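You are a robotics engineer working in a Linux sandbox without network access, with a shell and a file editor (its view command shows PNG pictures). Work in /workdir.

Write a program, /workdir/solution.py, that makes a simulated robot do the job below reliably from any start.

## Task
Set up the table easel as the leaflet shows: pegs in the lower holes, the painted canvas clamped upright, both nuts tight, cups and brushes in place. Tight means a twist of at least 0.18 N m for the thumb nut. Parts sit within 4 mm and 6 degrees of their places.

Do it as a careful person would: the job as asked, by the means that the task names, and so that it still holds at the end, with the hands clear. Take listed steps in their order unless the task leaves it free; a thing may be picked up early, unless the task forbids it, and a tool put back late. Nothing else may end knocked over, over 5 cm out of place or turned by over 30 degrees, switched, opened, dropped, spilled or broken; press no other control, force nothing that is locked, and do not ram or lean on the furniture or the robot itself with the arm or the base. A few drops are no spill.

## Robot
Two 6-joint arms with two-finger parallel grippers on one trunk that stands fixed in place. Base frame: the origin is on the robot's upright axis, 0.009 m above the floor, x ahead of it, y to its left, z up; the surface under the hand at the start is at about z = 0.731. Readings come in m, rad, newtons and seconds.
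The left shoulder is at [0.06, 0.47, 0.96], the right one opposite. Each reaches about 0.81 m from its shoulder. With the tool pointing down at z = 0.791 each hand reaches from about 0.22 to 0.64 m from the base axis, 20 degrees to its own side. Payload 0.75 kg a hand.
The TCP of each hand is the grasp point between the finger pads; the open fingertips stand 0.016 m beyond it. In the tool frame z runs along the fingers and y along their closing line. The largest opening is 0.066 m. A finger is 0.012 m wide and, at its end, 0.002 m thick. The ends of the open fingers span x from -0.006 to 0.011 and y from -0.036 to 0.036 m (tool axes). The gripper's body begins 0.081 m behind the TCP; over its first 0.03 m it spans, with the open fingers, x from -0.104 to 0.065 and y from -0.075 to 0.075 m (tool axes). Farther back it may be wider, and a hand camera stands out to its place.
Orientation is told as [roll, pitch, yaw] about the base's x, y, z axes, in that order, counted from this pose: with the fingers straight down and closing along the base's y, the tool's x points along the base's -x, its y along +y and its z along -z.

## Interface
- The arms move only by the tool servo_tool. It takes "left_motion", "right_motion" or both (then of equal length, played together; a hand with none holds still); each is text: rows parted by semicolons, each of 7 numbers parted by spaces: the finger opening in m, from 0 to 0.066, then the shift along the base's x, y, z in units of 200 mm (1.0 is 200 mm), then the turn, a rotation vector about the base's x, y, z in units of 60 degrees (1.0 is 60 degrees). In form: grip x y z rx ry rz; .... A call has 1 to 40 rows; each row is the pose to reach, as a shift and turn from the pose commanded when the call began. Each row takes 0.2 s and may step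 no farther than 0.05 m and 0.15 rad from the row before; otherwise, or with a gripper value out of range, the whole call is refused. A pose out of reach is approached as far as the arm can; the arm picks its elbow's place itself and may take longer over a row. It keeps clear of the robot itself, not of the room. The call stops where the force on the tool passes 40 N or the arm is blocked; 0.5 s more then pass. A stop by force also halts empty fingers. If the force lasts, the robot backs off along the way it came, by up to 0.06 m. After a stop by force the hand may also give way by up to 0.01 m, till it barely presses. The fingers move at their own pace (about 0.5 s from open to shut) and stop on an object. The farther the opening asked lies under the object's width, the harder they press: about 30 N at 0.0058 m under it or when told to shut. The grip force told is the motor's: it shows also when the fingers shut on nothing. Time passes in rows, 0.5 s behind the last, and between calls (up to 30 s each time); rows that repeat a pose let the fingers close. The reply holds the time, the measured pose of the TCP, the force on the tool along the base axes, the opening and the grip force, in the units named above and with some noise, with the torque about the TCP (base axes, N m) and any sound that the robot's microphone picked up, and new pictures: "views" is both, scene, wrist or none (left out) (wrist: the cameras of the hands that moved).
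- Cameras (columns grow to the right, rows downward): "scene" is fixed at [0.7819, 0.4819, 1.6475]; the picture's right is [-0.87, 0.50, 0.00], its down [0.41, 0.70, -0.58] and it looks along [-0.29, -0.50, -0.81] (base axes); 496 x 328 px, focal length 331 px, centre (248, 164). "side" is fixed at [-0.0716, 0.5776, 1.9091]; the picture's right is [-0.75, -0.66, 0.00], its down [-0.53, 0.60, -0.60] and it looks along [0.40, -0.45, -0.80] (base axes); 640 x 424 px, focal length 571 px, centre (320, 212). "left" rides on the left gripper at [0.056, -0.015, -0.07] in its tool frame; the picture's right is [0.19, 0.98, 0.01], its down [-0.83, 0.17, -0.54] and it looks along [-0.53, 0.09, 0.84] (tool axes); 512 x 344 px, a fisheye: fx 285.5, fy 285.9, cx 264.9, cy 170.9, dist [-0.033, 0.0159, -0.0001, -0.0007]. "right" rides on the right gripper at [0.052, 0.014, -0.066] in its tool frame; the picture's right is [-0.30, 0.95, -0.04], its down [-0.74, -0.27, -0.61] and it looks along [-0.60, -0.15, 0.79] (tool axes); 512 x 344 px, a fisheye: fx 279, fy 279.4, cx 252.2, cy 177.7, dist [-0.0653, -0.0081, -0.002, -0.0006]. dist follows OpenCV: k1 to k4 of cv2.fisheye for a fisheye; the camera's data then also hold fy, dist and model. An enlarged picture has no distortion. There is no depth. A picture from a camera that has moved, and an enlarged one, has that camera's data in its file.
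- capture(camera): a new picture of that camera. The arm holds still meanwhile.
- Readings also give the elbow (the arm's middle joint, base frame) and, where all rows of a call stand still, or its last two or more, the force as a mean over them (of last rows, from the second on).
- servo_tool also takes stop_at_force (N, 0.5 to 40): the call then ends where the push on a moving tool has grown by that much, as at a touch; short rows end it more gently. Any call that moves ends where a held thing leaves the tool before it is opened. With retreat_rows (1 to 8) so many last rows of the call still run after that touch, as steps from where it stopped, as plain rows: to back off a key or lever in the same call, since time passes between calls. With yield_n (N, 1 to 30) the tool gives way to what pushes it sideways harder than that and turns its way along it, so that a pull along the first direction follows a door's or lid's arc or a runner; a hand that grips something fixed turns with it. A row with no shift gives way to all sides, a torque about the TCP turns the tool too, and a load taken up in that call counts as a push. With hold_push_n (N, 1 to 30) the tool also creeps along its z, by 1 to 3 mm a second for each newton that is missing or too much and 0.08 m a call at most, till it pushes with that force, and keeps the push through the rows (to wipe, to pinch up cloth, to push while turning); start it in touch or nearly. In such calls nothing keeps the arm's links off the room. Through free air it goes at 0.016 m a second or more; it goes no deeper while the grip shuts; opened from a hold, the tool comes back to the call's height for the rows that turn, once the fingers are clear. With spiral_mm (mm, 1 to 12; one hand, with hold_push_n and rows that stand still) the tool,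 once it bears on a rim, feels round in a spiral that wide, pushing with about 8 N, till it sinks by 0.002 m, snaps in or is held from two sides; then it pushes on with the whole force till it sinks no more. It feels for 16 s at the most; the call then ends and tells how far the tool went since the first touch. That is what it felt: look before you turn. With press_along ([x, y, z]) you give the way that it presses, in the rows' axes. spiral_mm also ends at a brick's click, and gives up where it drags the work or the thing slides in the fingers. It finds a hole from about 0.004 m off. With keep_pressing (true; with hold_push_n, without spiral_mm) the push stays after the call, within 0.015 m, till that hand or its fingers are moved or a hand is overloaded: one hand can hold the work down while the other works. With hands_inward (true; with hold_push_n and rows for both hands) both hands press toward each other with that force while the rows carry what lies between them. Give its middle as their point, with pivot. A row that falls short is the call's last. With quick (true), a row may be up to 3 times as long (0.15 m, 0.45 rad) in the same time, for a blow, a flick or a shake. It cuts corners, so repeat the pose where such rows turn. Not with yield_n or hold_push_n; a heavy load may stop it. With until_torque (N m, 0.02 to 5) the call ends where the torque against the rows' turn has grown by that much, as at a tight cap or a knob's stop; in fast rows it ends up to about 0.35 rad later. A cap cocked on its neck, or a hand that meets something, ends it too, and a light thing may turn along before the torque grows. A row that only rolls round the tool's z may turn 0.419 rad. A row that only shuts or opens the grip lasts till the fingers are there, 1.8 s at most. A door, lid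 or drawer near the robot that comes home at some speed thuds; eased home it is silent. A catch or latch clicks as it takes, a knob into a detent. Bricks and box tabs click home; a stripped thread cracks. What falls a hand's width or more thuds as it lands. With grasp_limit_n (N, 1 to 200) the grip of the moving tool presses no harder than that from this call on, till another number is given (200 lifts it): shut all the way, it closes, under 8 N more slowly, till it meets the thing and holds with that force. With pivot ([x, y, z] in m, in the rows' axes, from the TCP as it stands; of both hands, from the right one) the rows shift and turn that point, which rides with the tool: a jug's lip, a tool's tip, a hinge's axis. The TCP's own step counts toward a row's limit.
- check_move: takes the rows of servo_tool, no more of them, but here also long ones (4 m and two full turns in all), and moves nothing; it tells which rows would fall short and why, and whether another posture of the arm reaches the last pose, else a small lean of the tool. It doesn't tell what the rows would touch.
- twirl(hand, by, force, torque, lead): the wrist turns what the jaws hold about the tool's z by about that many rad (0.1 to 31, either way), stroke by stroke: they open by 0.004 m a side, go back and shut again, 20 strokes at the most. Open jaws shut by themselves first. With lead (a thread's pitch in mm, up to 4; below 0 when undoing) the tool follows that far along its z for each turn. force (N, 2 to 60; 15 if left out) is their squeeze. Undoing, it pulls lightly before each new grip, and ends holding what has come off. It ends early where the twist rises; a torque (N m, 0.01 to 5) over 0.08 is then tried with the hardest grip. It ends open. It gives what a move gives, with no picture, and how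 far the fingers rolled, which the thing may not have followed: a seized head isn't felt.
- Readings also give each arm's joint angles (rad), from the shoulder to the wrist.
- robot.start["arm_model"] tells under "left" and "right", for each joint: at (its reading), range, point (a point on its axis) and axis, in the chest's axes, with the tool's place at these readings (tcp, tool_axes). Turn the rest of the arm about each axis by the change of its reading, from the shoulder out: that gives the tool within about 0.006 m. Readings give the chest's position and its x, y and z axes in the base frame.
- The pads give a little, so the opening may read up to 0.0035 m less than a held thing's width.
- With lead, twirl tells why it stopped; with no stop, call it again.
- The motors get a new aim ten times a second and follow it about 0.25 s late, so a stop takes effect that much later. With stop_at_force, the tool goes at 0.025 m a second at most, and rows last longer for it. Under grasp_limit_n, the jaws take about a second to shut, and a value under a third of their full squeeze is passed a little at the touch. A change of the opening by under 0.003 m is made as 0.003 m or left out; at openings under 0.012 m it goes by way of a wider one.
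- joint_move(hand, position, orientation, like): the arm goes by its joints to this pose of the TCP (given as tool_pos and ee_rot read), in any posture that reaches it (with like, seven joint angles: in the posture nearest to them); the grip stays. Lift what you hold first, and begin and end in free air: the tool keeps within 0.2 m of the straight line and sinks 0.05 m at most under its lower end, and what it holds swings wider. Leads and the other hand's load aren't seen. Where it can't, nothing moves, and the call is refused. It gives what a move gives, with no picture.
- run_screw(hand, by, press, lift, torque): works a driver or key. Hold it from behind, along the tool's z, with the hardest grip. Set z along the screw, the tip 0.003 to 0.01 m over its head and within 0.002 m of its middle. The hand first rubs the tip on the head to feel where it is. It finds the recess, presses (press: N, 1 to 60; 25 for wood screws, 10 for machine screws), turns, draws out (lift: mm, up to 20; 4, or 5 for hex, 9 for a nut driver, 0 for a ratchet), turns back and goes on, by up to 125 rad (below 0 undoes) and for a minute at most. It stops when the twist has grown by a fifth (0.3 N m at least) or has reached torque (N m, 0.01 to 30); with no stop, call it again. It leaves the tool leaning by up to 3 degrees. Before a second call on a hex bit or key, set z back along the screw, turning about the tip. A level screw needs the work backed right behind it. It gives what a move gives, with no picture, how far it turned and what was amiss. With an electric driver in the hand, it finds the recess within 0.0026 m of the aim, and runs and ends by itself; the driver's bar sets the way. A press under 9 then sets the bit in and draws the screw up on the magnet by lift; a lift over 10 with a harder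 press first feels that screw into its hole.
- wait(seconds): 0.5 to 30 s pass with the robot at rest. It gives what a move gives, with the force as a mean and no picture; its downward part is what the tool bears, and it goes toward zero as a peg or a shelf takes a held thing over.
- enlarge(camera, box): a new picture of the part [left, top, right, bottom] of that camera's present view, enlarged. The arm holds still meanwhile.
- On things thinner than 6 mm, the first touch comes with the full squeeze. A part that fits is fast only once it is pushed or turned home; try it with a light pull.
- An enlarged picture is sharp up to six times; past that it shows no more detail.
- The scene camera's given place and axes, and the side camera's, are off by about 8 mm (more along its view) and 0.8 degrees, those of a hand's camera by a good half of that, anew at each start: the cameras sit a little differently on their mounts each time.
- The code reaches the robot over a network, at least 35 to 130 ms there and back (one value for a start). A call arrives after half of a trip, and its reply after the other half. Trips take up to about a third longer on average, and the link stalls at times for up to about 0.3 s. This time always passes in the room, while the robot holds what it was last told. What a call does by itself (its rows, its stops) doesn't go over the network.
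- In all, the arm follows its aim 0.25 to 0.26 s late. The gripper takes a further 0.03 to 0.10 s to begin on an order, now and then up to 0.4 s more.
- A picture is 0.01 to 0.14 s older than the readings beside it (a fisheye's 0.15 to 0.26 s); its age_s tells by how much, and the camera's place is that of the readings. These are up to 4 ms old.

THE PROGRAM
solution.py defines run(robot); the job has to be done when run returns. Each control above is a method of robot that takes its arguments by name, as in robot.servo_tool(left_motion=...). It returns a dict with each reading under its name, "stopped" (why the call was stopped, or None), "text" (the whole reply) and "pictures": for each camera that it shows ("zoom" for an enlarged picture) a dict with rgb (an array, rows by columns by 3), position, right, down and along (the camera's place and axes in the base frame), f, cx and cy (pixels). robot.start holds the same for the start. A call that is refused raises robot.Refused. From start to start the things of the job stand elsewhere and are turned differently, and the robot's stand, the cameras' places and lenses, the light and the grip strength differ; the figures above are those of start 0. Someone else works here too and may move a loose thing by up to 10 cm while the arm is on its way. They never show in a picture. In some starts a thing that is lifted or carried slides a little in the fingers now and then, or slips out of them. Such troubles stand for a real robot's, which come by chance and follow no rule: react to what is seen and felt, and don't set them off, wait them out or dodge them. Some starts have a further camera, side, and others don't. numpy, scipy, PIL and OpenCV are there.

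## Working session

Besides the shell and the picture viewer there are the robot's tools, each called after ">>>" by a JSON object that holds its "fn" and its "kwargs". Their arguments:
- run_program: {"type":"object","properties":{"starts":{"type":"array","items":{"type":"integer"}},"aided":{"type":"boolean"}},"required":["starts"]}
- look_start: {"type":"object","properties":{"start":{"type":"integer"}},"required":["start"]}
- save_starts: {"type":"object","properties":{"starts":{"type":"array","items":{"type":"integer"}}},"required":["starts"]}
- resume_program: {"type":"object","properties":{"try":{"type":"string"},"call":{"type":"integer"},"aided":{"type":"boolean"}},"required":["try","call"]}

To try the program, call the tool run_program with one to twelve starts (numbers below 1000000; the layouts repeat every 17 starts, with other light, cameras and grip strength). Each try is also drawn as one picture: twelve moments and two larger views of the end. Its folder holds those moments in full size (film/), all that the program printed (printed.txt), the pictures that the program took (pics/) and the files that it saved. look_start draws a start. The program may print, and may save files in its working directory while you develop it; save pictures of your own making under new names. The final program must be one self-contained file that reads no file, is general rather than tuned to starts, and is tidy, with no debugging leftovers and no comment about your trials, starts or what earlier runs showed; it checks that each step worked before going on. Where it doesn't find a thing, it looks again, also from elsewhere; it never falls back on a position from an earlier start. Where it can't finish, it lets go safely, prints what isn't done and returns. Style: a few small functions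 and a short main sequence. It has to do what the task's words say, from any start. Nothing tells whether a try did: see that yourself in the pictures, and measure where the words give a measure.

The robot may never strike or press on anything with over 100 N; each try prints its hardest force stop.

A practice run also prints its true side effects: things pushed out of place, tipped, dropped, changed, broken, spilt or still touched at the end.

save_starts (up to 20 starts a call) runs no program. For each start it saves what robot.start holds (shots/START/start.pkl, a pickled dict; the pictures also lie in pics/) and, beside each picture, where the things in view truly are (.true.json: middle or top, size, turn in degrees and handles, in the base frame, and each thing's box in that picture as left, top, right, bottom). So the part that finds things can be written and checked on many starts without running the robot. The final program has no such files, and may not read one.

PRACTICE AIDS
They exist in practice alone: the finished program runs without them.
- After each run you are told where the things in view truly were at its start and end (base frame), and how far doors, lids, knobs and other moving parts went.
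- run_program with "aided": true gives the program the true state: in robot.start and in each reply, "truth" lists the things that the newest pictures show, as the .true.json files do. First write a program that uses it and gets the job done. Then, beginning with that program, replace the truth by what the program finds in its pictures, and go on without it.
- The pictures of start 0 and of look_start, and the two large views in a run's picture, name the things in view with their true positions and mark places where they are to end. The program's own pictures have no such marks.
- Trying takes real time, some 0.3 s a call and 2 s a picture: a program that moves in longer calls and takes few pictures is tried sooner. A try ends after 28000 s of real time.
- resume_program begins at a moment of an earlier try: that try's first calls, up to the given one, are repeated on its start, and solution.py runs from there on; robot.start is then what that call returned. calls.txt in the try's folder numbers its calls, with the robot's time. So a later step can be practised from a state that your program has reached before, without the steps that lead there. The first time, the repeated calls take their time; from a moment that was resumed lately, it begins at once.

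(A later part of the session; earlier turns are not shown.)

View /workdir/tmp/m.png

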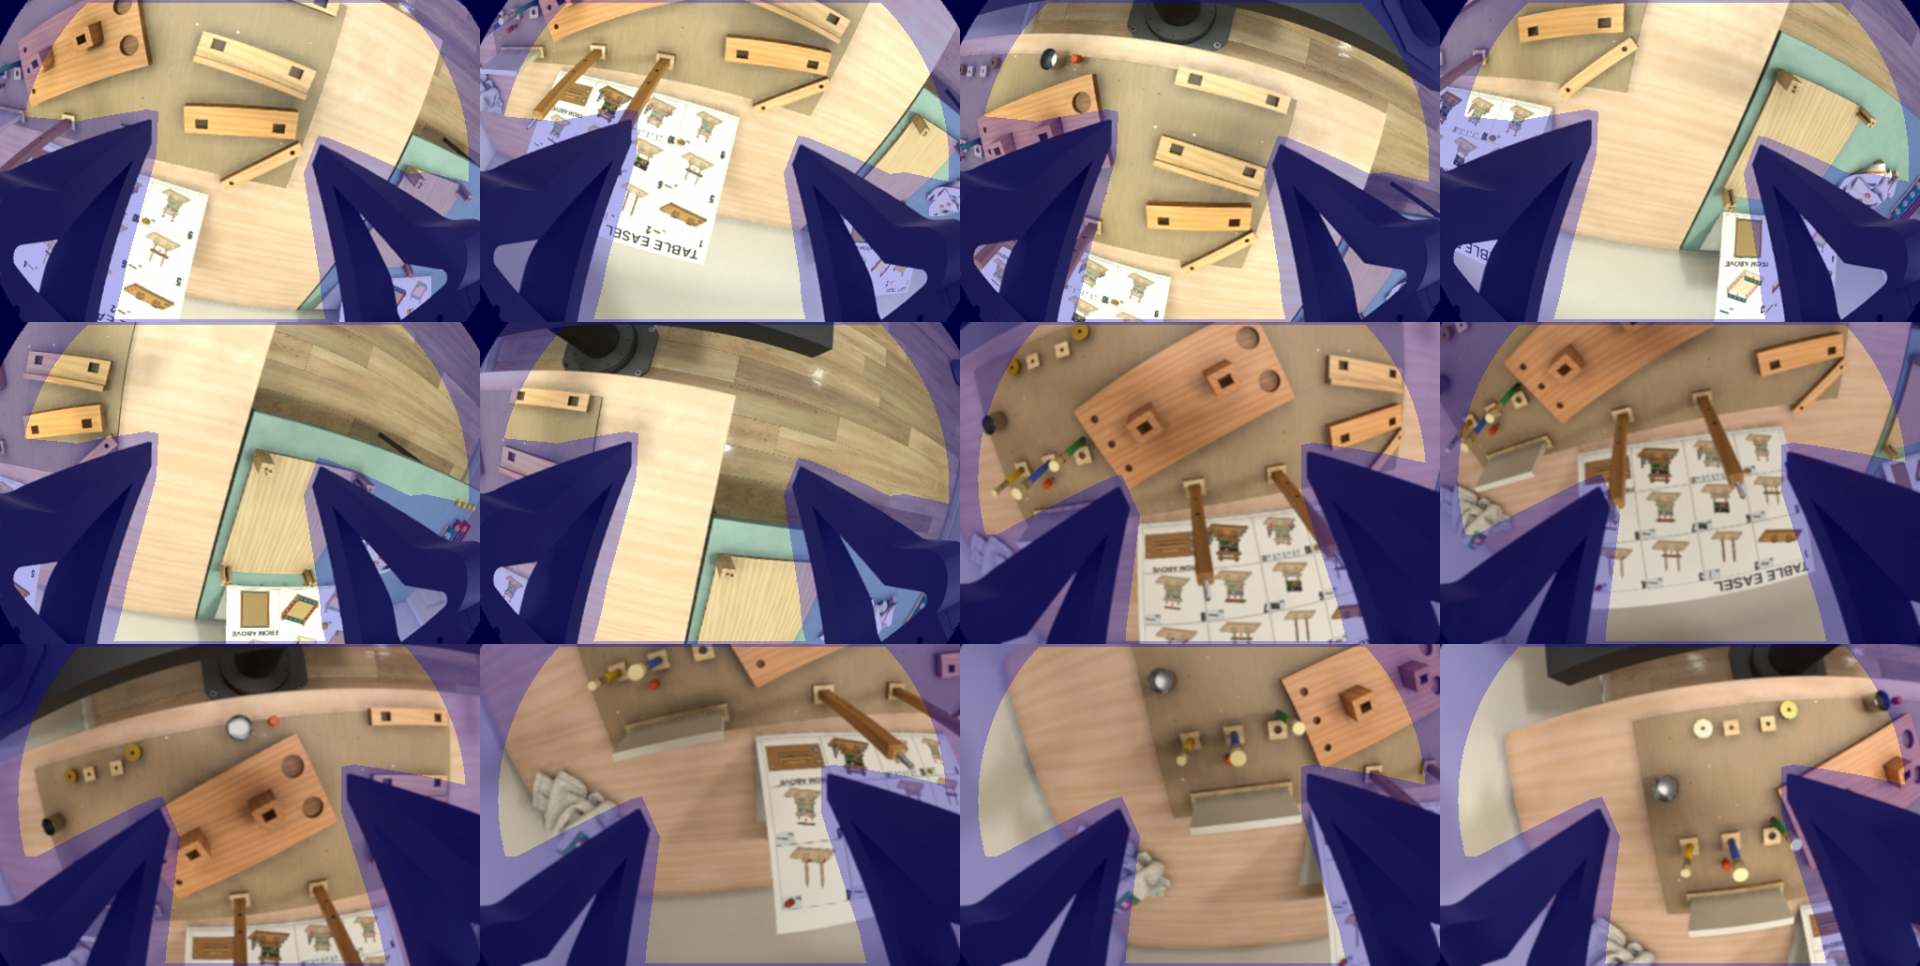

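```bash
cd /workdir && ls && wc -l src/* tools/*.py && cat src/a_geometry.py src/b_parts.py
```

```text
pics
runs
shots
solution.py
src
start0
tmp
tools
  227 src/a_geometry.py
   85 src/b_parts.py
  194 src/c_arm.py
  181 src/d_vision.py
  115 src/e_plan.py
  106 src/f_bench.py
   37 tools/arm0.py
    6 tools/build.py
   93 tools/calib_geo.py
    8 tools/dev_common.py
   51 tools/dev_measure.py
   23 tools/dev_survey.py
    3 tools/embed.py
   26 tools/geo0.py
   23 tools/lib.py
   36 tools/lib0.py
   15 tools/mont.py
   11 tools/stitch.py
   12 tools/truths.py
 1252 total
import time

import cv2
import numpy as np
from scipy.optimize import least_squares
from scipy.spatial.distance import cdist
from scipy.spatial.transform import Rotation

MM = 0.001
DEG = np.pi / 180
X, Y, Z = np.eye(3)


# ---------------------------------------------------------------- poses

def turn(vector):
    """Rotation matrix of a rotation vector."""
    return cv2.Rodrigues(np.asarray(vector, float))[0]


def turn_of(matrix):
    """Rotation vector of a rotation matrix."""
    return Rotation.from_matrix(matrix[:3, :3]).as_rotvec()


def pose(place=(0, 0, 0), axes=None):
    result = np.eye(4)
    result[:3, 3] = place
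    if axes is not None:
        result[:3, :3] = axes
    return result


def flat_pose(x, y, z, yaw=0.0):
    return pose((x, y, z), turn(Z * yaw))


def inverse(p):
    return pose(-p[:3, :3].T @ p[:3, 3], p[:3, :3].T)


def carry(p, points):
    """Points given in the frame p, told in the frame that p is given in."""
    return np.asarray(points, float) @ p[:3, :3].T + p[:3, 3]


def shifted(p, shift):
    return pose(p[:3, 3] + shift, p[:3, :3])


def nudged(p, twist, about=None):
    """p turned by twist[3:] about a point (its origin if none), then shifted by twist[:3]."""
    about = p[:3, 3] if about is None else about
    r = turn(twist[3:])
    return pose(r @ (p[:3, 3] - about) + about + twist[:3], r @ p[:3, :3])


def twist_to(start, end):
    return np.r_[end[:3, 3] - start[:3, 3], turn_of(end[:3, :3] @ start[:3, :3].T)]


def yaw_of(p):
    return np.arctan2(p[1, 0], p[0, 0])


def norm(v):
    return np.linalg.norm(v, axis=-1)


def unit(v):
    v = np.asarray(v, float)
    return v / (norm(v)[..., None] + 1e-12)


def wrapped(angle, period=2 * np.pi):
    return (angle + period / 2) % period - period / 2


# ---------------------------------------------------------------- shapes

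class Shape:
    """A part as a camera sees it (points on its edges) and as boxes that fill it. Built in mm."""

    def __init__(self):
        self.rows = np.zeros((0, 16))   # point, tangent, two face normals, radius, dark side
        self.boxes = []

    def edge(self, a, b, face, other=None, dark=(0, 0, 0), radius=0.0, gap=3.0):
        a, b = np.array(a, float), np.array(b, float)
        count = max(1, int(round(norm(b - a) / gap)))
        points = a + (b - a) * ((np.arange(count) + 0.5) / count)[:, None]
        rest = np.r_[unit(b - a), face, face if other is None else other, radius * MM, dark]
        self.rows = np.vstack([self.rows, np.c_[points * MM, np.tile(rest, (count, 1))]])
        return self

    def solid(self, low, high):
        low, high = np.array([low, high], float) * MM
        self.boxes.append((pose((low + high) / 2), (high - low) / 2))
        return self

    def join(self, other, at):
        rows = other.rows.copy()
        rows[:, :3] = carry(at, rows[:, :3])
        for column in (3, 6, 9, 13):
            rows[:, column:column + 3] = rows[:, column:column + 3] @ at[:3, :3].T
        self.rows = np.vstack([self.rows, rows])
        self.boxes += [(at @ middle, half) for middle, half in other.boxes]
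        return self

    def prism(self, section, x0, x1, gap=4.0):
        """Edges of a bar along x whose section runs counter-clockwise in (y, z)."""
        corners = np.c_[np.zeros(len(section)), section]
        ahead = np.roll(corners, -1, 0)
        faces = np.cross(unit(ahead - corners), X)
        for a, b, face, before in zip(corners, ahead, faces, np.roll(faces, 1, 0)):
            self.edge(a + X * x0, a + X * x1, face, before, gap=gap * 1.5)
            self.edge(a + X * x0, b + X * x0, face, -X, gap=gap / 2)
            self.edge(a + X * x1, b + X * x1, face, X, gap=gap / 2)
        return self

    def block(self, low, high, gap=4.0):
        (x0, y0, z0), (x1, y1, z1) = low, high
        return self.prism([(y0, z0), (y1, z0), (y1, z1), (y0, z1)], x0, x1, gap).solid(low, high)

    def slot(self, x, y, z, length, width, dark=True):
        """A rectangle in a level face: the rim of a hole, unless it isn't dark inside."""
        corners = np.array([(-1, -1, 0), (1, -1, 0), (1, 1, 0), (-1, 1, 0)]) * (length / 2, width / 2, 0)
        for a, b in zip(corners, np.roll(corners, -1, 0)):
            self.edge(a + (x, y, z), b + (x, y, z), Z, dark=-unit(a + b) * dark, gap=1.5)
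        return self

    def ring(self, centre, radius, face=Z, wall=False, dark=False, count=20):
        """A circle in a face: the rim of a hole, or with wall that of a cylinder's end."""
        u = unit(np.cross(face, (0.3, 0.5, 0.8)))
        v = np.cross(face, u)
        for angle in np.arange(count) * 2 * np.pi / count:
            out = u * np.cos(angle) + v * np.sin(angle)
            point, tangent = np.array(centre) + out * radius, np.cross(face, out) * 0.1
            self.edge(point - tangent, point + tangent, face, out if wall else face, -out * dark)
        return self

    def rod(self, z0, z1, radius, x=0.0, y=0.0, gap=2.0):
        """Both flanks of a cylinder along z."""
        for side in (radius, -radius):
            self.edge((x, y, z0), (x, y, z1), Z, radius=side, gap=gap)
        half = radius * 0.7
        return self.solid((x - half, y - half, z0), (x + half, y + half, z1))

    def outline(self, eye):
        """Edge points that face an eye (in the part's frame): point, tangent, dark side."""
        point, tangent, face, other, radius, dark = np.split(self.rows, [3, 6, 9, 12, 13], 1)
        sight = unit(eye - point)
        point = point + radius * unit(np.cross(tangent, sight))
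        facing = np.maximum((face * sight).sum(1), (other * sight).sum(1)) > 0.08
        keep = (facing | (radius[:, 0] != 0)) & (norm(np.cross(tangent, sight)) > 0.2)
        return point[keep], tangent[keep], dark[keep]

    def hides(self, eye, points, grow=-0.3 * MM):
        """Which points (in the part's frame) lie behind the part, seen from the eye."""
        hidden = np.zeros(len(points), bool)
        for middle, half in self.boxes:
            start = carry(inverse(middle), eye)
            sight = (points - eye) @ middle[:3, :3] + 1e-12
            a, b = (-half - grow - start) / sight, (half + grow - start) / sight
            enter, leave = np.minimum(a, b).max(1), np.maximum(a, b).min(1)
            hidden |= (enter < leave) & (enter < 1) & (leave > 0)
        return hidden


# ---------------------------------------------------------------- pictures

class View:
    """A picture, its lens and the pose of its camera."""

    def __init__(self, picture):
        self.rgb = np.ascontiguousarray(picture["rgb"])
        u, _, v = np.linalg.svd(np.array([picture["right"], picture["down"], picture["along"]]).T)
        self.pose = pose(picture["position"], u @ v)
        self.focus = np.array([picture["f"], picture.get("fy", picture["f"])])
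        self.centre = np.array([picture["cx"], picture["cy"]]) - 0.5
        self.dist = np.array(picture["dist"]) if picture.get("model") == "fisheye" else None
        self.size = np.array(self.rgb.shape[1::-1])
        self.tone = self.rgb.astype(np.float32)
        self.free = np.ones(self.rgb.shape[:2], np.uint8)
        self.blurs = {}

    def bend(self, angle):
        return angle * (1 + np.polyval(np.r_[self.dist[::-1], 0], angle ** 2))

    def pixels(self, points):
        local = (np.asarray(points) - self.pose[:3, 3]) @ self.pose[:3, :3]
        if self.dist is None:
            flat = local[..., :2] / np.maximum(local[..., 2:], 1e-6)
        else:
            off = norm(local[..., :2]) + 1e-12
            angle = np.arctan2(off, local[..., 2])
            flat = local[..., :2] * (np.where(angle < 1.2, self.bend(angle), 9) / off)[..., None]
        return flat * self.focus + self.centre

    def rays(self, pixels):
        flat = (np.asarray(pixels, float) - self.centre) / self.focus
        off = norm(flat) + 1e-12
        if self.dist is None:
            angle = np.arctan(off)
        else:
            table = np.linspace(0, 1.3, 600)
            angle = np.interp(off, self.bend(table), table)
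        local = np.concatenate([flat * (np.sin(angle) / off)[..., None], np.cos(angle)[..., None]], -1)
        return local @ self.pose[:3, :3].T

    def blurred(self, sigma):
        sigma = round(max(sigma, 0.7), 1)
        if sigma not in self.blurs:
            self.blurs[sigma] = cv2.GaussianBlur(self.tone, (0, 0), sigma)
        return self.blurs[sigma]

    def shows(self, pixels):
        return sample(self.free, pixels, cv2.INTER_NEAREST, cv2.BORDER_CONSTANT) > 0


def sample(image, pixels, how=cv2.INTER_LINEAR, border=cv2.BORDER_REPLICATE):
    """The image's values at an array of (column, row) places."""
    flat = np.clip(pixels, -1e4, 1e4).reshape(-1, 2).astype(np.float32)
    count = len(flat)
    grid = np.resize(flat, (count // 1024 + 1, 1024, 2)) if count else np.zeros((1, 1, 2), np.float32)
    values = cv2.remap(image, grid, None, how, borderMode=border)
    return values.reshape((-1,) + image.shape[2:])[:count].reshape(pixels.shape[:-1] + image.shape[2:])


# ---------------------------------------------------------------- the kit (mm)
# A part's frame: x along the easel toward its brush end, y toward its back, z up from the part's foot.

FEET, PLATE, SOCKET_HEIGHT = 1.3, 20.2, 38
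SOCKETS = [pose(np.array([x, -5.6, PLATE]) * MM, turn(-X * 10 * DEG)) for x in (-60, 60)]
CUP_PLACES = [(-122, -35), (-122, 35)]
BRUSH_PLACES = {"yellow brush": (126, -46), "green brush": (126, 0), "blue brush": (126, 46)}
PEG_HOLES, SHOULDER, STUD_TIP = (59, 99), 214, 235


def base_shape():
    shape = Shape().block((-148, -75, 0), (148, 75, PLATE), gap=5)
    socket = Shape().prism([(-16.8, -3), (16.8, 3), (16.8, SOCKET_HEIGHT), (-16.8, SOCKET_HEIGHT)], -18.85, 18.85, 3)
    socket.solid((-18.85, -16.8, 0), (18.85, 16.8, SOCKET_HEIGHT)).slot(0, 0, SOCKET_HEIGHT, 18.2, 14.1)
    for place in SOCKETS:
        shape.join(socket, place)
    for place in CUP_PLACES:
        shape.ring((*place, PLATE), 17.0, dark=True, count=40)
    for place in BRUSH_PLACES.values():
        shape.ring((*place, PLATE), 5.9, dark=True)
    return shape


def upright_shape():
    shape = Shape().block((-8.9, -6.9, 0), (8.9, 6.9, 206), 3).rod(SHOULDER + 1, STUD_TIP - 2, 3, gap=1.5)
    shape.slot(0, 0, SHOULDER, 13.2, 9, dark=False).ring((0, 0, STUD_TIP), 2, wall=True, count=10)
    for height in PEG_HOLES:
        for side in (1, -1):
            shape.ring((0, 6.9 * side, height), 2.9, Y * side, dark=True)
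    return shape


def rail_shape(section, solids, holes_at, top):
    shape = Shape().prism(section, -87.8, 87.8, 3)
    for y0, y1, z0, z1 in solids:
        shape.solid((-87.8, y0, z0), (87.8, y1, z1))
    return shape.slot(-60, holes_at, top, 19.6, 15.6).slot(60, holes_at, top, 19.6, 15.6)


def head_rail_shape():
    shape = Shape().block((-77.9, -10.9, 0), (77.9, 10.9, 11.9), 3)
    return shape.ring((-60, 0, 11.9), 4.45, dark=True).ring((60, 0, 11.9), 4.45, dark=True)


def peg_shape():
    shape = Shape().rod(3, 16, 3, gap=1).rod(16.5, 32, 7, gap=1)
    return shape.ring((0, 0, 0), 2.5, -Z, True, count=10).ring((0, 0, 16), 7, -Z, True).ring((0, 0, 34), 5.5, Z, True)


def nut_shape():
    corners = [(13.5 * np.cos(angle), 13.5 * np.sin(angle)) for angle in np.arange(12) * 30 * DEG]
    shape = Shape().join(Shape().prism(corners, 4, 15, 4), pose(axes=turn(-Y * 90 * DEG)))
    return shape.ring((0, 0, 15), 3.3, dark=True).solid((-9.3, -9.3, 0), (9.3, 9.3, 15))


def cup_shape():
    shape = Shape().rod(3, 35, 16.8).ring((0, 0, 0.7), 16.3, -Z, True, count=40)
    return shape.ring((0, 0, 38), 17.4, Z, True, count=40)


def brush_shape(height, radius):
    shape = Shape().rod(3, height - 37, 6).rod(height - 28, height - 14, radius).ring((0, 0, 0.5), 5.5, -Z, True)
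    shape.ring((0, 0, height - 36), 6, -Z, True).ring((0, 0, height), radius + 0.6, Z, True)
    return shape.solid((-0.7 * radius, -0.7 * radius, height - 37), (0.7 * radius, 0.7 * radius, height))


BASE = base_shape()
SHAPES = {
    "upright": upright_shape(),
    "cross rail": rail_shape([(-14, 0), (14, 0), (14, 13.9), (-14, 13.9)], [(-14, 14, 0, 13.9)], 0, 13.9),
    "ledge": rail_shape([(-24, 0), (24, 0), (24, 13.9), (-14, 13.9), (-14, 20.8), (-24, 20.8)],
                        [(-24, 24, 0, 13.9), (-24, -14, 0, 20.8)], 10, 13.9),
    "clamp": rail_shape([(-22.4, 0), (-16.4, 0), (-16.4, 6), (16.5, 6), (16.5, 0), (22.4, 0), (22.4, 19.9), (-22.4, 19.9)],
                        [(-22.4, 22.4, 6, 19.9), (-22.4, -16.4, 0, 8), (16.5, 22.4, 0, 8)], 6.5, 19.9),
    "head rail": head_rail_shape(),
    "peg": peg_shape(),
    "canvas": Shape().block((-74.8, -6, 0), (74.8, 6, 100), 3),
    "nut": nut_shape(),
    "cup": cup_shape(),
    "yellow brush": brush_shape(101, 5),
    "green brush": brush_shape(111, 6.5),
    "blue brush": brush_shape(121, 8),
}
```

```bash
cd /workdir && cat src/c_arm.py src/d_vision.py
```

```text
# ---------------------------------------------------------------- arms

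TOOL_DOWN = np.diag([-1.0, 1.0, -1.0])
UPPER_ARM, FOREARM, HAND = np.array([0.0596, 0.0, 0.3]), 0.3, 0.1997
LOWEST = np.array([-2.6, -1.6, 0.4, -2.95, 0.22, -2.97])
HIGHEST = np.array([2.6, 1.17, 2.9, 2.95, 2.1, 2.97])
WIDE_OPEN = 0.066
FREE_SIGHT = turn(-Y * 17 * DEG)        # the middle of what a hand camera sees past its fingers


def hinge(axis, angles, place=(0, 0, 0)):
    """Poses at one place, turned about the y (1) or z (2) axis by each of the angles."""
    poses = np.tile(pose(place), np.shape(angles) + (1, 1))
    a, b = (axis + 1) % 3, (axis + 2) % 3
    poses[..., a, a] = poses[..., b, b] = np.cos(angles)
    poses[..., b, a] = np.sin(angles)
    poses[..., a, b] = -np.sin(angles)
    return poses


def links(joints, shoulder):
    """Poses of the forearm, the wrist's two links and the tool."""
    q = np.moveaxis(np.asarray(joints), -1, 0)
    forearm = hinge(2, q[0], shoulder) @ hinge(1, q[1]) @ hinge(1, q[2], UPPER_ARM)
    fork = forearm @ hinge(2, q[3], Z * FOREARM)
    wrist = fork @ hinge(1, q[4])
    return forearm, fork, wrist, wrist @ hinge(2, q[5], Z * HAND)


def joints_for(tools, shoulder):
    """Joints that give these tool poses, with the elbow up and the wrist bent forward."""
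    wrist = tools[..., :3, 3] - HAND * tools[..., :3, 2] - shoulder
    upper, crank = norm(UPPER_ARM), np.arctan2(UPPER_ARM[0], UPPER_ARM[2])
    bend = np.arccos(np.clip((norm(wrist) ** 2 - upper ** 2 - FOREARM ** 2) / (2 * upper * FOREARM), -1, 1))
    waist = np.arctan2(wrist[..., 1], wrist[..., 0])
    lean = (np.arctan2(norm(wrist[..., :2]), wrist[..., 2]) - crank
            - np.arctan2(FOREARM * np.sin(bend), upper + FOREARM * np.cos(bend)))
    rest = hinge(1, -lean - bend - crank) @ hinge(2, -waist) @ tools
    return np.stack([waist, lean, bend + crank, np.arctan2(rest[..., 1, 2], rest[..., 0, 2]),
                     np.arccos(np.clip(rest[..., 2, 2], -1, 1)),
                     np.arctan2(rest[..., 2, 1], -rest[..., 2, 0])], -1)


def leeway(joints):
    """How far (rad) the joint nearest to a limit is from it."""
    return np.minimum(joints - LOWEST, HIGHEST - joints).min(-1)


def lag(joints, way):
    """How far each motor's aim lies from its joint while it moves that way: sag and friction."""
    elbow = 0.3 * np.sin(joints[1]) + 0.06 * np.cos(joints[1])
    reach = elbow + 0.3 * np.sin(joints[1] + joints[2])
    sag = np.array([0, -0.003 - 0.032 * reach, -0.007, 0, -0.002, 0])
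    friction = np.array([0.003, 0.002 + 0.023 * reach, 0.007, 0.003, 0.003, 0.003])
    return sag + way * friction


class Arm:
    """One arm. Its joints and poses are the true ones: the readings, corrected by calibrate()."""

    def __init__(self, robot, name, reply):
        self.robot, self.name, self.reply = robot, name, reply
        self.side = 1 if name == "left" else -1
        self.told_shoulder = np.add(robot.start["chest position"], robot.start["arm_model"][name]["point"][1])
        self.lens = View(robot.start["pictures"][name])
        self.told_mount = inverse(self.told_tool()) @ self.lens.pose
        self.correct(np.zeros(15))
        self.way = np.zeros(6)
        self.aim = self.told_joints() + lag(self.joints, 0)
        self.opening = WIDE_OPEN
        self.load = None

    def correct(self, errors):
        """Take over the offsets of the joints (6), the shoulder (3) and the camera (6)."""
        self.offsets = errors[:6]
        self.shoulder = self.told_shoulder + errors[6:9]
        self.mount = nudged(self.told_mount, errors[9:])

    def reading(self, what):
        return np.array(self.reply[f"{self.name}_{what}"])

    def told_tool(self):
        return pose(self.reading("tool_pos"), Rotation.from_euler("xyz", self.reading("ee_rot")).as_matrix() @ TOOL_DOWN)

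    def told_joints(self):
        return joints_for(self.told_tool(), self.told_shoulder)

    @property
    def joints(self):
        return self.told_joints() + self.offsets

    @property
    def tool(self):
        return self.tool_at(self.joints)

    def tool_at(self, joints):
        return links(joints, self.shoulder)[-1]

    def camera_for(self, told_joints):
        return self.tool_at(told_joints + self.offsets) @ self.mount

    def solve(self, tools):
        return joints_for(np.asarray(tools), self.shoulder)

    def send(self, aims, **options):
        """Play motor aims as rows. Tells whether they ran to their end."""
        tools = links(np.array([self.aim, *aims]), self.told_shoulder)[-1]
        rows = [np.r_[self.opening, twist_to(tools[0], tool) / np.repeat([0.2, np.pi / 3], 3)] for tool in tools[1:]]
        text = "; ".join(" ".join(f"{value:.6f}" for value in row) for row in rows)
        self.reply.update(self.robot.servo_tool(**{f"{self.name}_motion": text}, **options))
        if self.reply["stopped"]:
            self.way = np.zeros(6)
            self.aim = self.told_joints() + lag(self.joints, 0)
            return False
        self.aim = aims[-1]
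        return True

    def aims_along(self, path):
        """Motor aims that lead the joints along a path in spite of sag and friction."""
        held, aim, aims = self.joints, self.aim, []
        for joints in path:
            moves = abs(joints - held) > 0.0012
            self.way = np.where(moves, np.sign(joints - held), self.way)
            aim = np.where(moves, joints - self.offsets + lag(joints, self.way), aim)
            held = np.where(moves, joints, held)
            aims.append(aim)
        return aims

    def in_rows(self, start, goals, step):
        """Joint values from start through the goals, no farther apart than step (m) at the tool."""
        rows = []
        for goal in goals:
            tools = self.tool_at(np.linspace(start, goal, 21))
            shift = norm(np.diff(tools[:, :3, 3], axis=0)).max()
            swing = np.sqrt((np.diff(tools[:, :3, :3], axis=0) ** 2).sum((1, 2)).max() / 2)
            count = int(20 * max(shift / step, swing / min(3.2 * step + 0.04, 0.145))) + 1
            rows += list(np.linspace(start, goal, count + 1)[1:])
            start = goal
        return rows

    def follow(self, path, step=0.04, **options):
        """Move through a list of joint values."""
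        aims = self.aims_along(self.in_rows(self.joints, path, step))
        aims = self.in_rows(self.aim, aims, 0.049)
        return all(self.send(aims[first:first + 20], **options) for first in range(0, len(aims), 20))

    def travel(self, path, step=0.04):
        """Move through free air, and learn from where the joints come to rest where the aims lie."""
        before = self.joints if len(path) == 1 else path[-2]
        done = self.follow(path, step)
        if done:
            moved = abs(path[-1] - before) > 0.02
            self.aim = self.aim + moved * (self.joints - path[-1])
        return done

    def line(self, goal, step=0.01):
        """Joint values along a straight way from the tool's present pose."""
        start = self.tool
        twist = twist_to(start, goal)
        count = int(max(norm(twist[:3]), 0.2 * norm(twist[3:])) / step) + 1
        return self.solve([nudged(start, twist * (k + 1) / count) for k in range(count)])

    def settle(self, goal, tip=(0, 0, 0), within=0.0007, tries=6):
        """Trim the aims until a point of the tool is where the goal has it."""
        for _ in range(tries):
            miss = norm(carry(goal, tip) - carry(self.tool, tip))
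            if miss < within and norm(twist_to(self.tool, goal)[3:]) < 0.02:
                return True
            error = self.solve(goal) - self.joints
            moves = abs(error) > 0.0015
            way = np.where(moves, np.sign(error), self.way)
            slack = lag(self.joints, way) - lag(self.joints, self.way)
            self.way = way
            self.send(self.in_rows(self.aim, [self.aim + moves * error + 0.7 * slack], 0.04))
        return False

    def grip(self, opening, **options):
        self.opening = opening
        self.send([self.aim] * 2, **options)

    def picture(self, box=None):
        """A picture from the hand camera, or an enlarged part of one, with the camera's true pose."""
        self.reply.update(self.robot.wait(seconds=0.5))
        if box is None:
            view = View(self.robot.capture(camera=self.name)["pictures"][self.name])
        else:
            view = View(self.robot.enlarge(camera=self.name, box=[int(v) for v in box])["pictures"]["zoom"])
        view.arm, view.opening = self, float(self.reading("width"))
        view.told_joints = joints_for(view.pose @ inverse(self.told_mount), self.told_shoulder)
        view.pose = self.camera_for(view.told_joints)
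        mask_fingers(view, self.mount)
        return view


# ---------------------------------------------------------------- seeing

FINGER_SECTIONS = [(16, -6.5, 9.5, 0, 1.5), (-26, -22, 21, 2.5, 20), (-36, -27, 30, 3.5, 24), (-48, -28, 29, 4.5, 26),
                   (-66, -22, 22, 6, 27)]       # z, least and greatest x, least and greatest y from the pad


def mask_fingers(view, mount):
    """Mark the hand's own fingers and the picture's dark rim as showing nothing."""
    tool = view.pose @ inverse(mount)
    for side in (1, -1):
        rings = [np.array([(x, side * (y + view.opening / 2 / MM), z + 1.5) for x in (x0 - 1.5, x1 + 1.5) for y in (y0 - 1.5, y1 + 1.5)])
                 for z, x0, x1, y0, y1 in FINGER_SECTIONS]
        for near, far in zip(rings, rings[1:]):
            pixels = view.pixels(carry(tool, np.linspace(near, far, 6).reshape(-1, 3) * MM))
            cv2.fillConvexPoly(view.free, cv2.convexHull(np.clip(pixels, -3e4, 3e4).astype(np.int32)), 0)
    view.free[:3] = view.free[-3:] = view.free[:, :3] = view.free[:, -3:] = 0
    if view.dist is not None:
        off = norm(np.dstack(np.meshgrid(*map(np.arange, view.size))) - view.centre)
        view.free[off > 0.88 * view.focus[0]] = 0


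def seen_edges(view, shape, at, covers=()):
    """The shape's edge points that a view shows, in the shape's frame: point, tangent, dark side."""
    eye = view.pose[:3, 3]
    point, tangent, dark = shape.outline(carry(inverse(at), eye))
    world = carry(at, point)
    keep = view.shows(view.pixels(world))
    for cover, where, grow in [(shape, at, -0.3 * MM), *((s, p, 1.5 * MM) for s, p in covers)]:
        keep[keep] = ~cover.hides(carry(inverse(where), eye), carry(inverse(where), world[keep]), grow)
    return point[keep], tangent[keep], dark[keep]


def match_edges(view, shape, at, reach, covers):
    """For each edge point the nearest strong edge across it: point, pixel, normal, weight, px per m."""
    point, tangent, dark = seen_edges(view, shape, at, covers)
    pixel = view.pixels(carry(at, point))
    along = unit(view.pixels(carry(at, point + tangent * 1e-4)) - pixel)
    normal = along[:, ::-1] * (-1, 1)
    darker = np.sign(((view.pixels(carry(at, point + dark * 1e-4)) - pixel) * normal).sum(1))
    scale = view.focus[0] / np.median(norm(carry(at, point) - view.pose[:3, 3])) if len(point) else 1.0
    span = max(reach * scale, 3.0)
    step = span / 10
    across = np.arange(-11, 12) * step
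    line = pixel[:, None] + across[:, None] * normal[:, None]
    image = view.blurred(0.7 * step)
    tones = sum(sample(image, line + k * max(1.5, step) * along[:, None]) for k in (-1, 0, 1)) / 3
    slope = (tones[:, 2:] - tones[:, :-2]) / (2 * min(step, 1)) / (tones.mean((1, 2), keepdims=True) + 12)
    strength = norm(slope) * np.where(darker[:, None] * slope.sum(2) > 0, 0.1, 1)
    peak = np.zeros(strength.shape, bool)
    peak[:, 1:-1] = (strength[:, 1:-1] >= strength[:, :-2]) & (strength[:, 1:-1] >= strength[:, 2:])
    best = np.clip((np.sqrt(strength) * peak * np.exp(-(across[1:-1] / span) ** 2)).argmax(1), 1, 19)
    each = np.arange(len(best))
    before, top, after = strength[each, best - 1], strength[each, best], strength[each, best + 1]
    offset = across[best + 1] + step * np.clip((before - after) / (2 * (before - 2 * top + after) - 1e-9), -1, 1)
    weight = np.minimum(top / 0.05, 1) ** 2 * peak[each, best]
    return point, pixel + offset[:, None] * normal, normal, weight, scale


class Fit:
    """A shape's pose fitted to the edges in some views, and how well they bear it out.

    spread gives how far it may lie from the guess (3 shifts, 3 turns) in the axes of frame."""

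    def __init__(self, views, shape, guess, spread, frame=None, covers=(), reach=8 * MM):
        frame = guess if frame is None else frame
        in_frame = inverse(frame) @ guess
        prior = np.diag(1 / np.array(spread, float) ** 2)
        twist = np.zeros(6)
        self.pose = guess
        for span in reach * np.array([1, 1, 0.6, 0.4, 0.25, 0.15, 0.1]):
            matches = [match_edges(view, shape, self.pose, span, covers) for view in views]
            for _ in range(3):
                parts = [self.errors(view, match, frame, span) for view, match in zip(views, matches)]
                miss, slope, weight, close = map(np.concatenate, zip(*parts))
                self.knowledge = slope.T @ (slope * weight[:, None])
                twist -= np.linalg.solve(self.knowledge + prior, slope.T @ (weight * miss) + prior @ twist)
                self.pose = frame @ nudged(np.eye(4), twist) @ in_frame
        self.count = len(close)
        self.support = close.sum() / (self.count + 8)
        self.doubt = np.sqrt(np.diag(np.linalg.inv(self.knowledge + prior)))

    def errors(self, view, match, frame, span):
        point, pixel, normal, weight, scale = match
        world = carry(self.pose, point)
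        here = view.pixels(world)
        miss = ((here - pixel) * normal).sum(1)
        slope = np.stack([((view.pixels(world + axis * 1e-5) - here) * normal).sum(1) for axis in frame[:3, :3].T], 1) / 1e-5
        slope = np.c_[slope, np.cross(carry(inverse(frame), world), slope)]
        noise = max(0.3 * span * scale, 0.5)
        close = (abs(miss) < max(0.8, 0.4 * MM * scale)) * np.minimum(3 * weight, 1)
        return miss, slope, weight / (1 + (miss / noise) ** 2) ** 2 / (3 * noise) ** 2, close


class Grid:
    """A level raster over the table on which the evidence of several views is gathered."""

    def __init__(self, low, high, step):
        self.step = step
        self.places = np.stack(np.meshgrid(*(np.arange(a, b, step) for a, b in zip(low, high)), indexing="ij"), -1)

    def at(self, height):
        return np.dstack([self.places, np.full(self.places.shape[:2], height)])

    def edge_field(self, views, height):
        """Level edges at a height, as complex numbers: twice their normal's angle and their strength."""
        total, count = 0, 0
        points = self.at(height)
        for view in views:
            pixels = view.pixels(points)
            shown = cv2.erode(view.shows(pixels).astype(np.uint8), np.ones((3, 3)))
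            if not shown.any():
                continue
            scale = view.focus[0] / np.median(norm(points[shown > 0] - view.pose[:3, 3]))
            flat = cv2.GaussianBlur(sample(view.blurred(0.5 * self.step * scale), pixels), (0, 0), 0.7)
            slope = (cv2.Sobel(flat, -1, 0, 1) + 1j * cv2.Sobel(flat, -1, 1, 0)) / (8 * flat.mean(2, keepdims=True) + 100)
            square = (slope ** 2).sum(2)
            total = total + shown * square / (abs(square) + 0.05 ** 2)
            count = count + shown
        return total / (count + 0.3) + np.zeros(points.shape[:2])

    def match(self, field, shape, level, yaws):
        """For each place the best agreement of the shape's edges at a level with a field, and its yaw."""
        rows = shape.rows[(abs(shape.rows[:, 2] - level) < 1.5 * MM) & (abs(shape.rows[:, 5]) < 0.1)]
        point, normal = rows[:, 0] + 1j * rows[:, 1], (rows[:, 4] - 1j * rows[:, 3]) ** 2
        half = int(abs(point).max() / self.step) + 2
        scores = []
        for yaw in yaws:
            cell = point * np.exp(1j * yaw) / self.step
            kernel = np.zeros((2 * half + 1,) * 2, complex)
            np.add.at(kernel, (np.round(cell.real).astype(int) + half, np.round(cell.imag).astype(int) + half),
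                      normal * np.exp(2j * yaw) / len(point))
            scores.append(sum(cv2.filter2D(np.float32(part(field)), -1, np.float32(part(kernel)), borderType=0)
                              for part in (np.real, np.imag)))
        return np.max(scores, 0), np.array(yaws)[np.argmax(scores, 0)]

    def peaks(self, scores, count, apart):
        """The cells of the highest scores that lie apart."""
        scores, found = scores.copy(), []
        for _ in range(count):
            found.append(np.unravel_index(scores.argmax(), scores.shape))
            scores[norm(self.places - self.places[found[-1]]) < apart] = -9
        return found


def search_base(view, middle, span, yaws):
    """The best fit of the base in one view, whose camera need not be calibrated yet."""
    grid = Grid(middle[:2] - span - 0.17, middle[:2] + span + 0.17, 3.5 * MM)
    near = abs(grid.places - middle[:2]).max(2) < span
    guesses = []
    for floor in middle[2] + np.array([-0.024, -0.012, 0, 0.012, 0.024]):
        scores, best_yaws = grid.match(grid.edge_field([view], floor + PLATE * MM), BASE, PLATE * MM, yaws)
        cell = grid.peaks(scores * near, 1, 0)[0]
        guesses.append((scores[cell], flat_pose(*grid.places[cell], floor, best_yaws[cell])))
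    guesses = [guess for _, guess in sorted(guesses, key=lambda g: -g[0])[:2]]
    if np.ptp(yaws) > np.pi:
        guesses += [guess @ flat_pose(0, 0, 0, np.pi) for guess in guesses]
    fits = [Fit([view], BASE, guess, [0.02] * 3 + [0.06] * 3, reach=9 * MM) for guess in guesses]
    fits = [Fit([view], BASE, fit.pose, [0.02] * 3 + [0.06] * 3, reach=5 * MM) for fit in fits]
    return max(fits, key=lambda fit: fit.support)


def calibrate(arms, sightings, base):
    """Fit both arms' errors and the base's pose to (view, base seen from its camera, knowledge)."""
    expected = np.r_[[0.02] * 3, [0.035] * 3, [0.008] * 3, [0.004] * 3, [0.008] * 3]
    scatter = np.diag(np.repeat([0.15 * MM, 0.0008], 3) ** 2)
    weights = [np.linalg.cholesky(np.linalg.inv(np.linalg.inv(knowledge + np.eye(6)) + scatter)).T
               for _, _, knowledge in sightings]

    def misses(values):
        for arm, errors in zip(arms, values[6:].reshape(2, 15)):
            arm.correct(errors * expected)
        where = nudged(base, values[:6] * 0.01)
        seen = [weight @ twist_to(np.eye(4), inverse(where) @ view.arm.camera_for(view.told_joints) @ from_camera)
                for (view, from_camera, _), weight in zip(sightings, weights)]
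        return np.r_[np.ravel(seen), values[6:], where[:2, 2] / 0.002]

    values = least_squares(misses, np.zeros(36), loss="soft_l1", f_scale=2.0).x
    misses(values)
    return nudged(base, values[:6] * 0.01)
```

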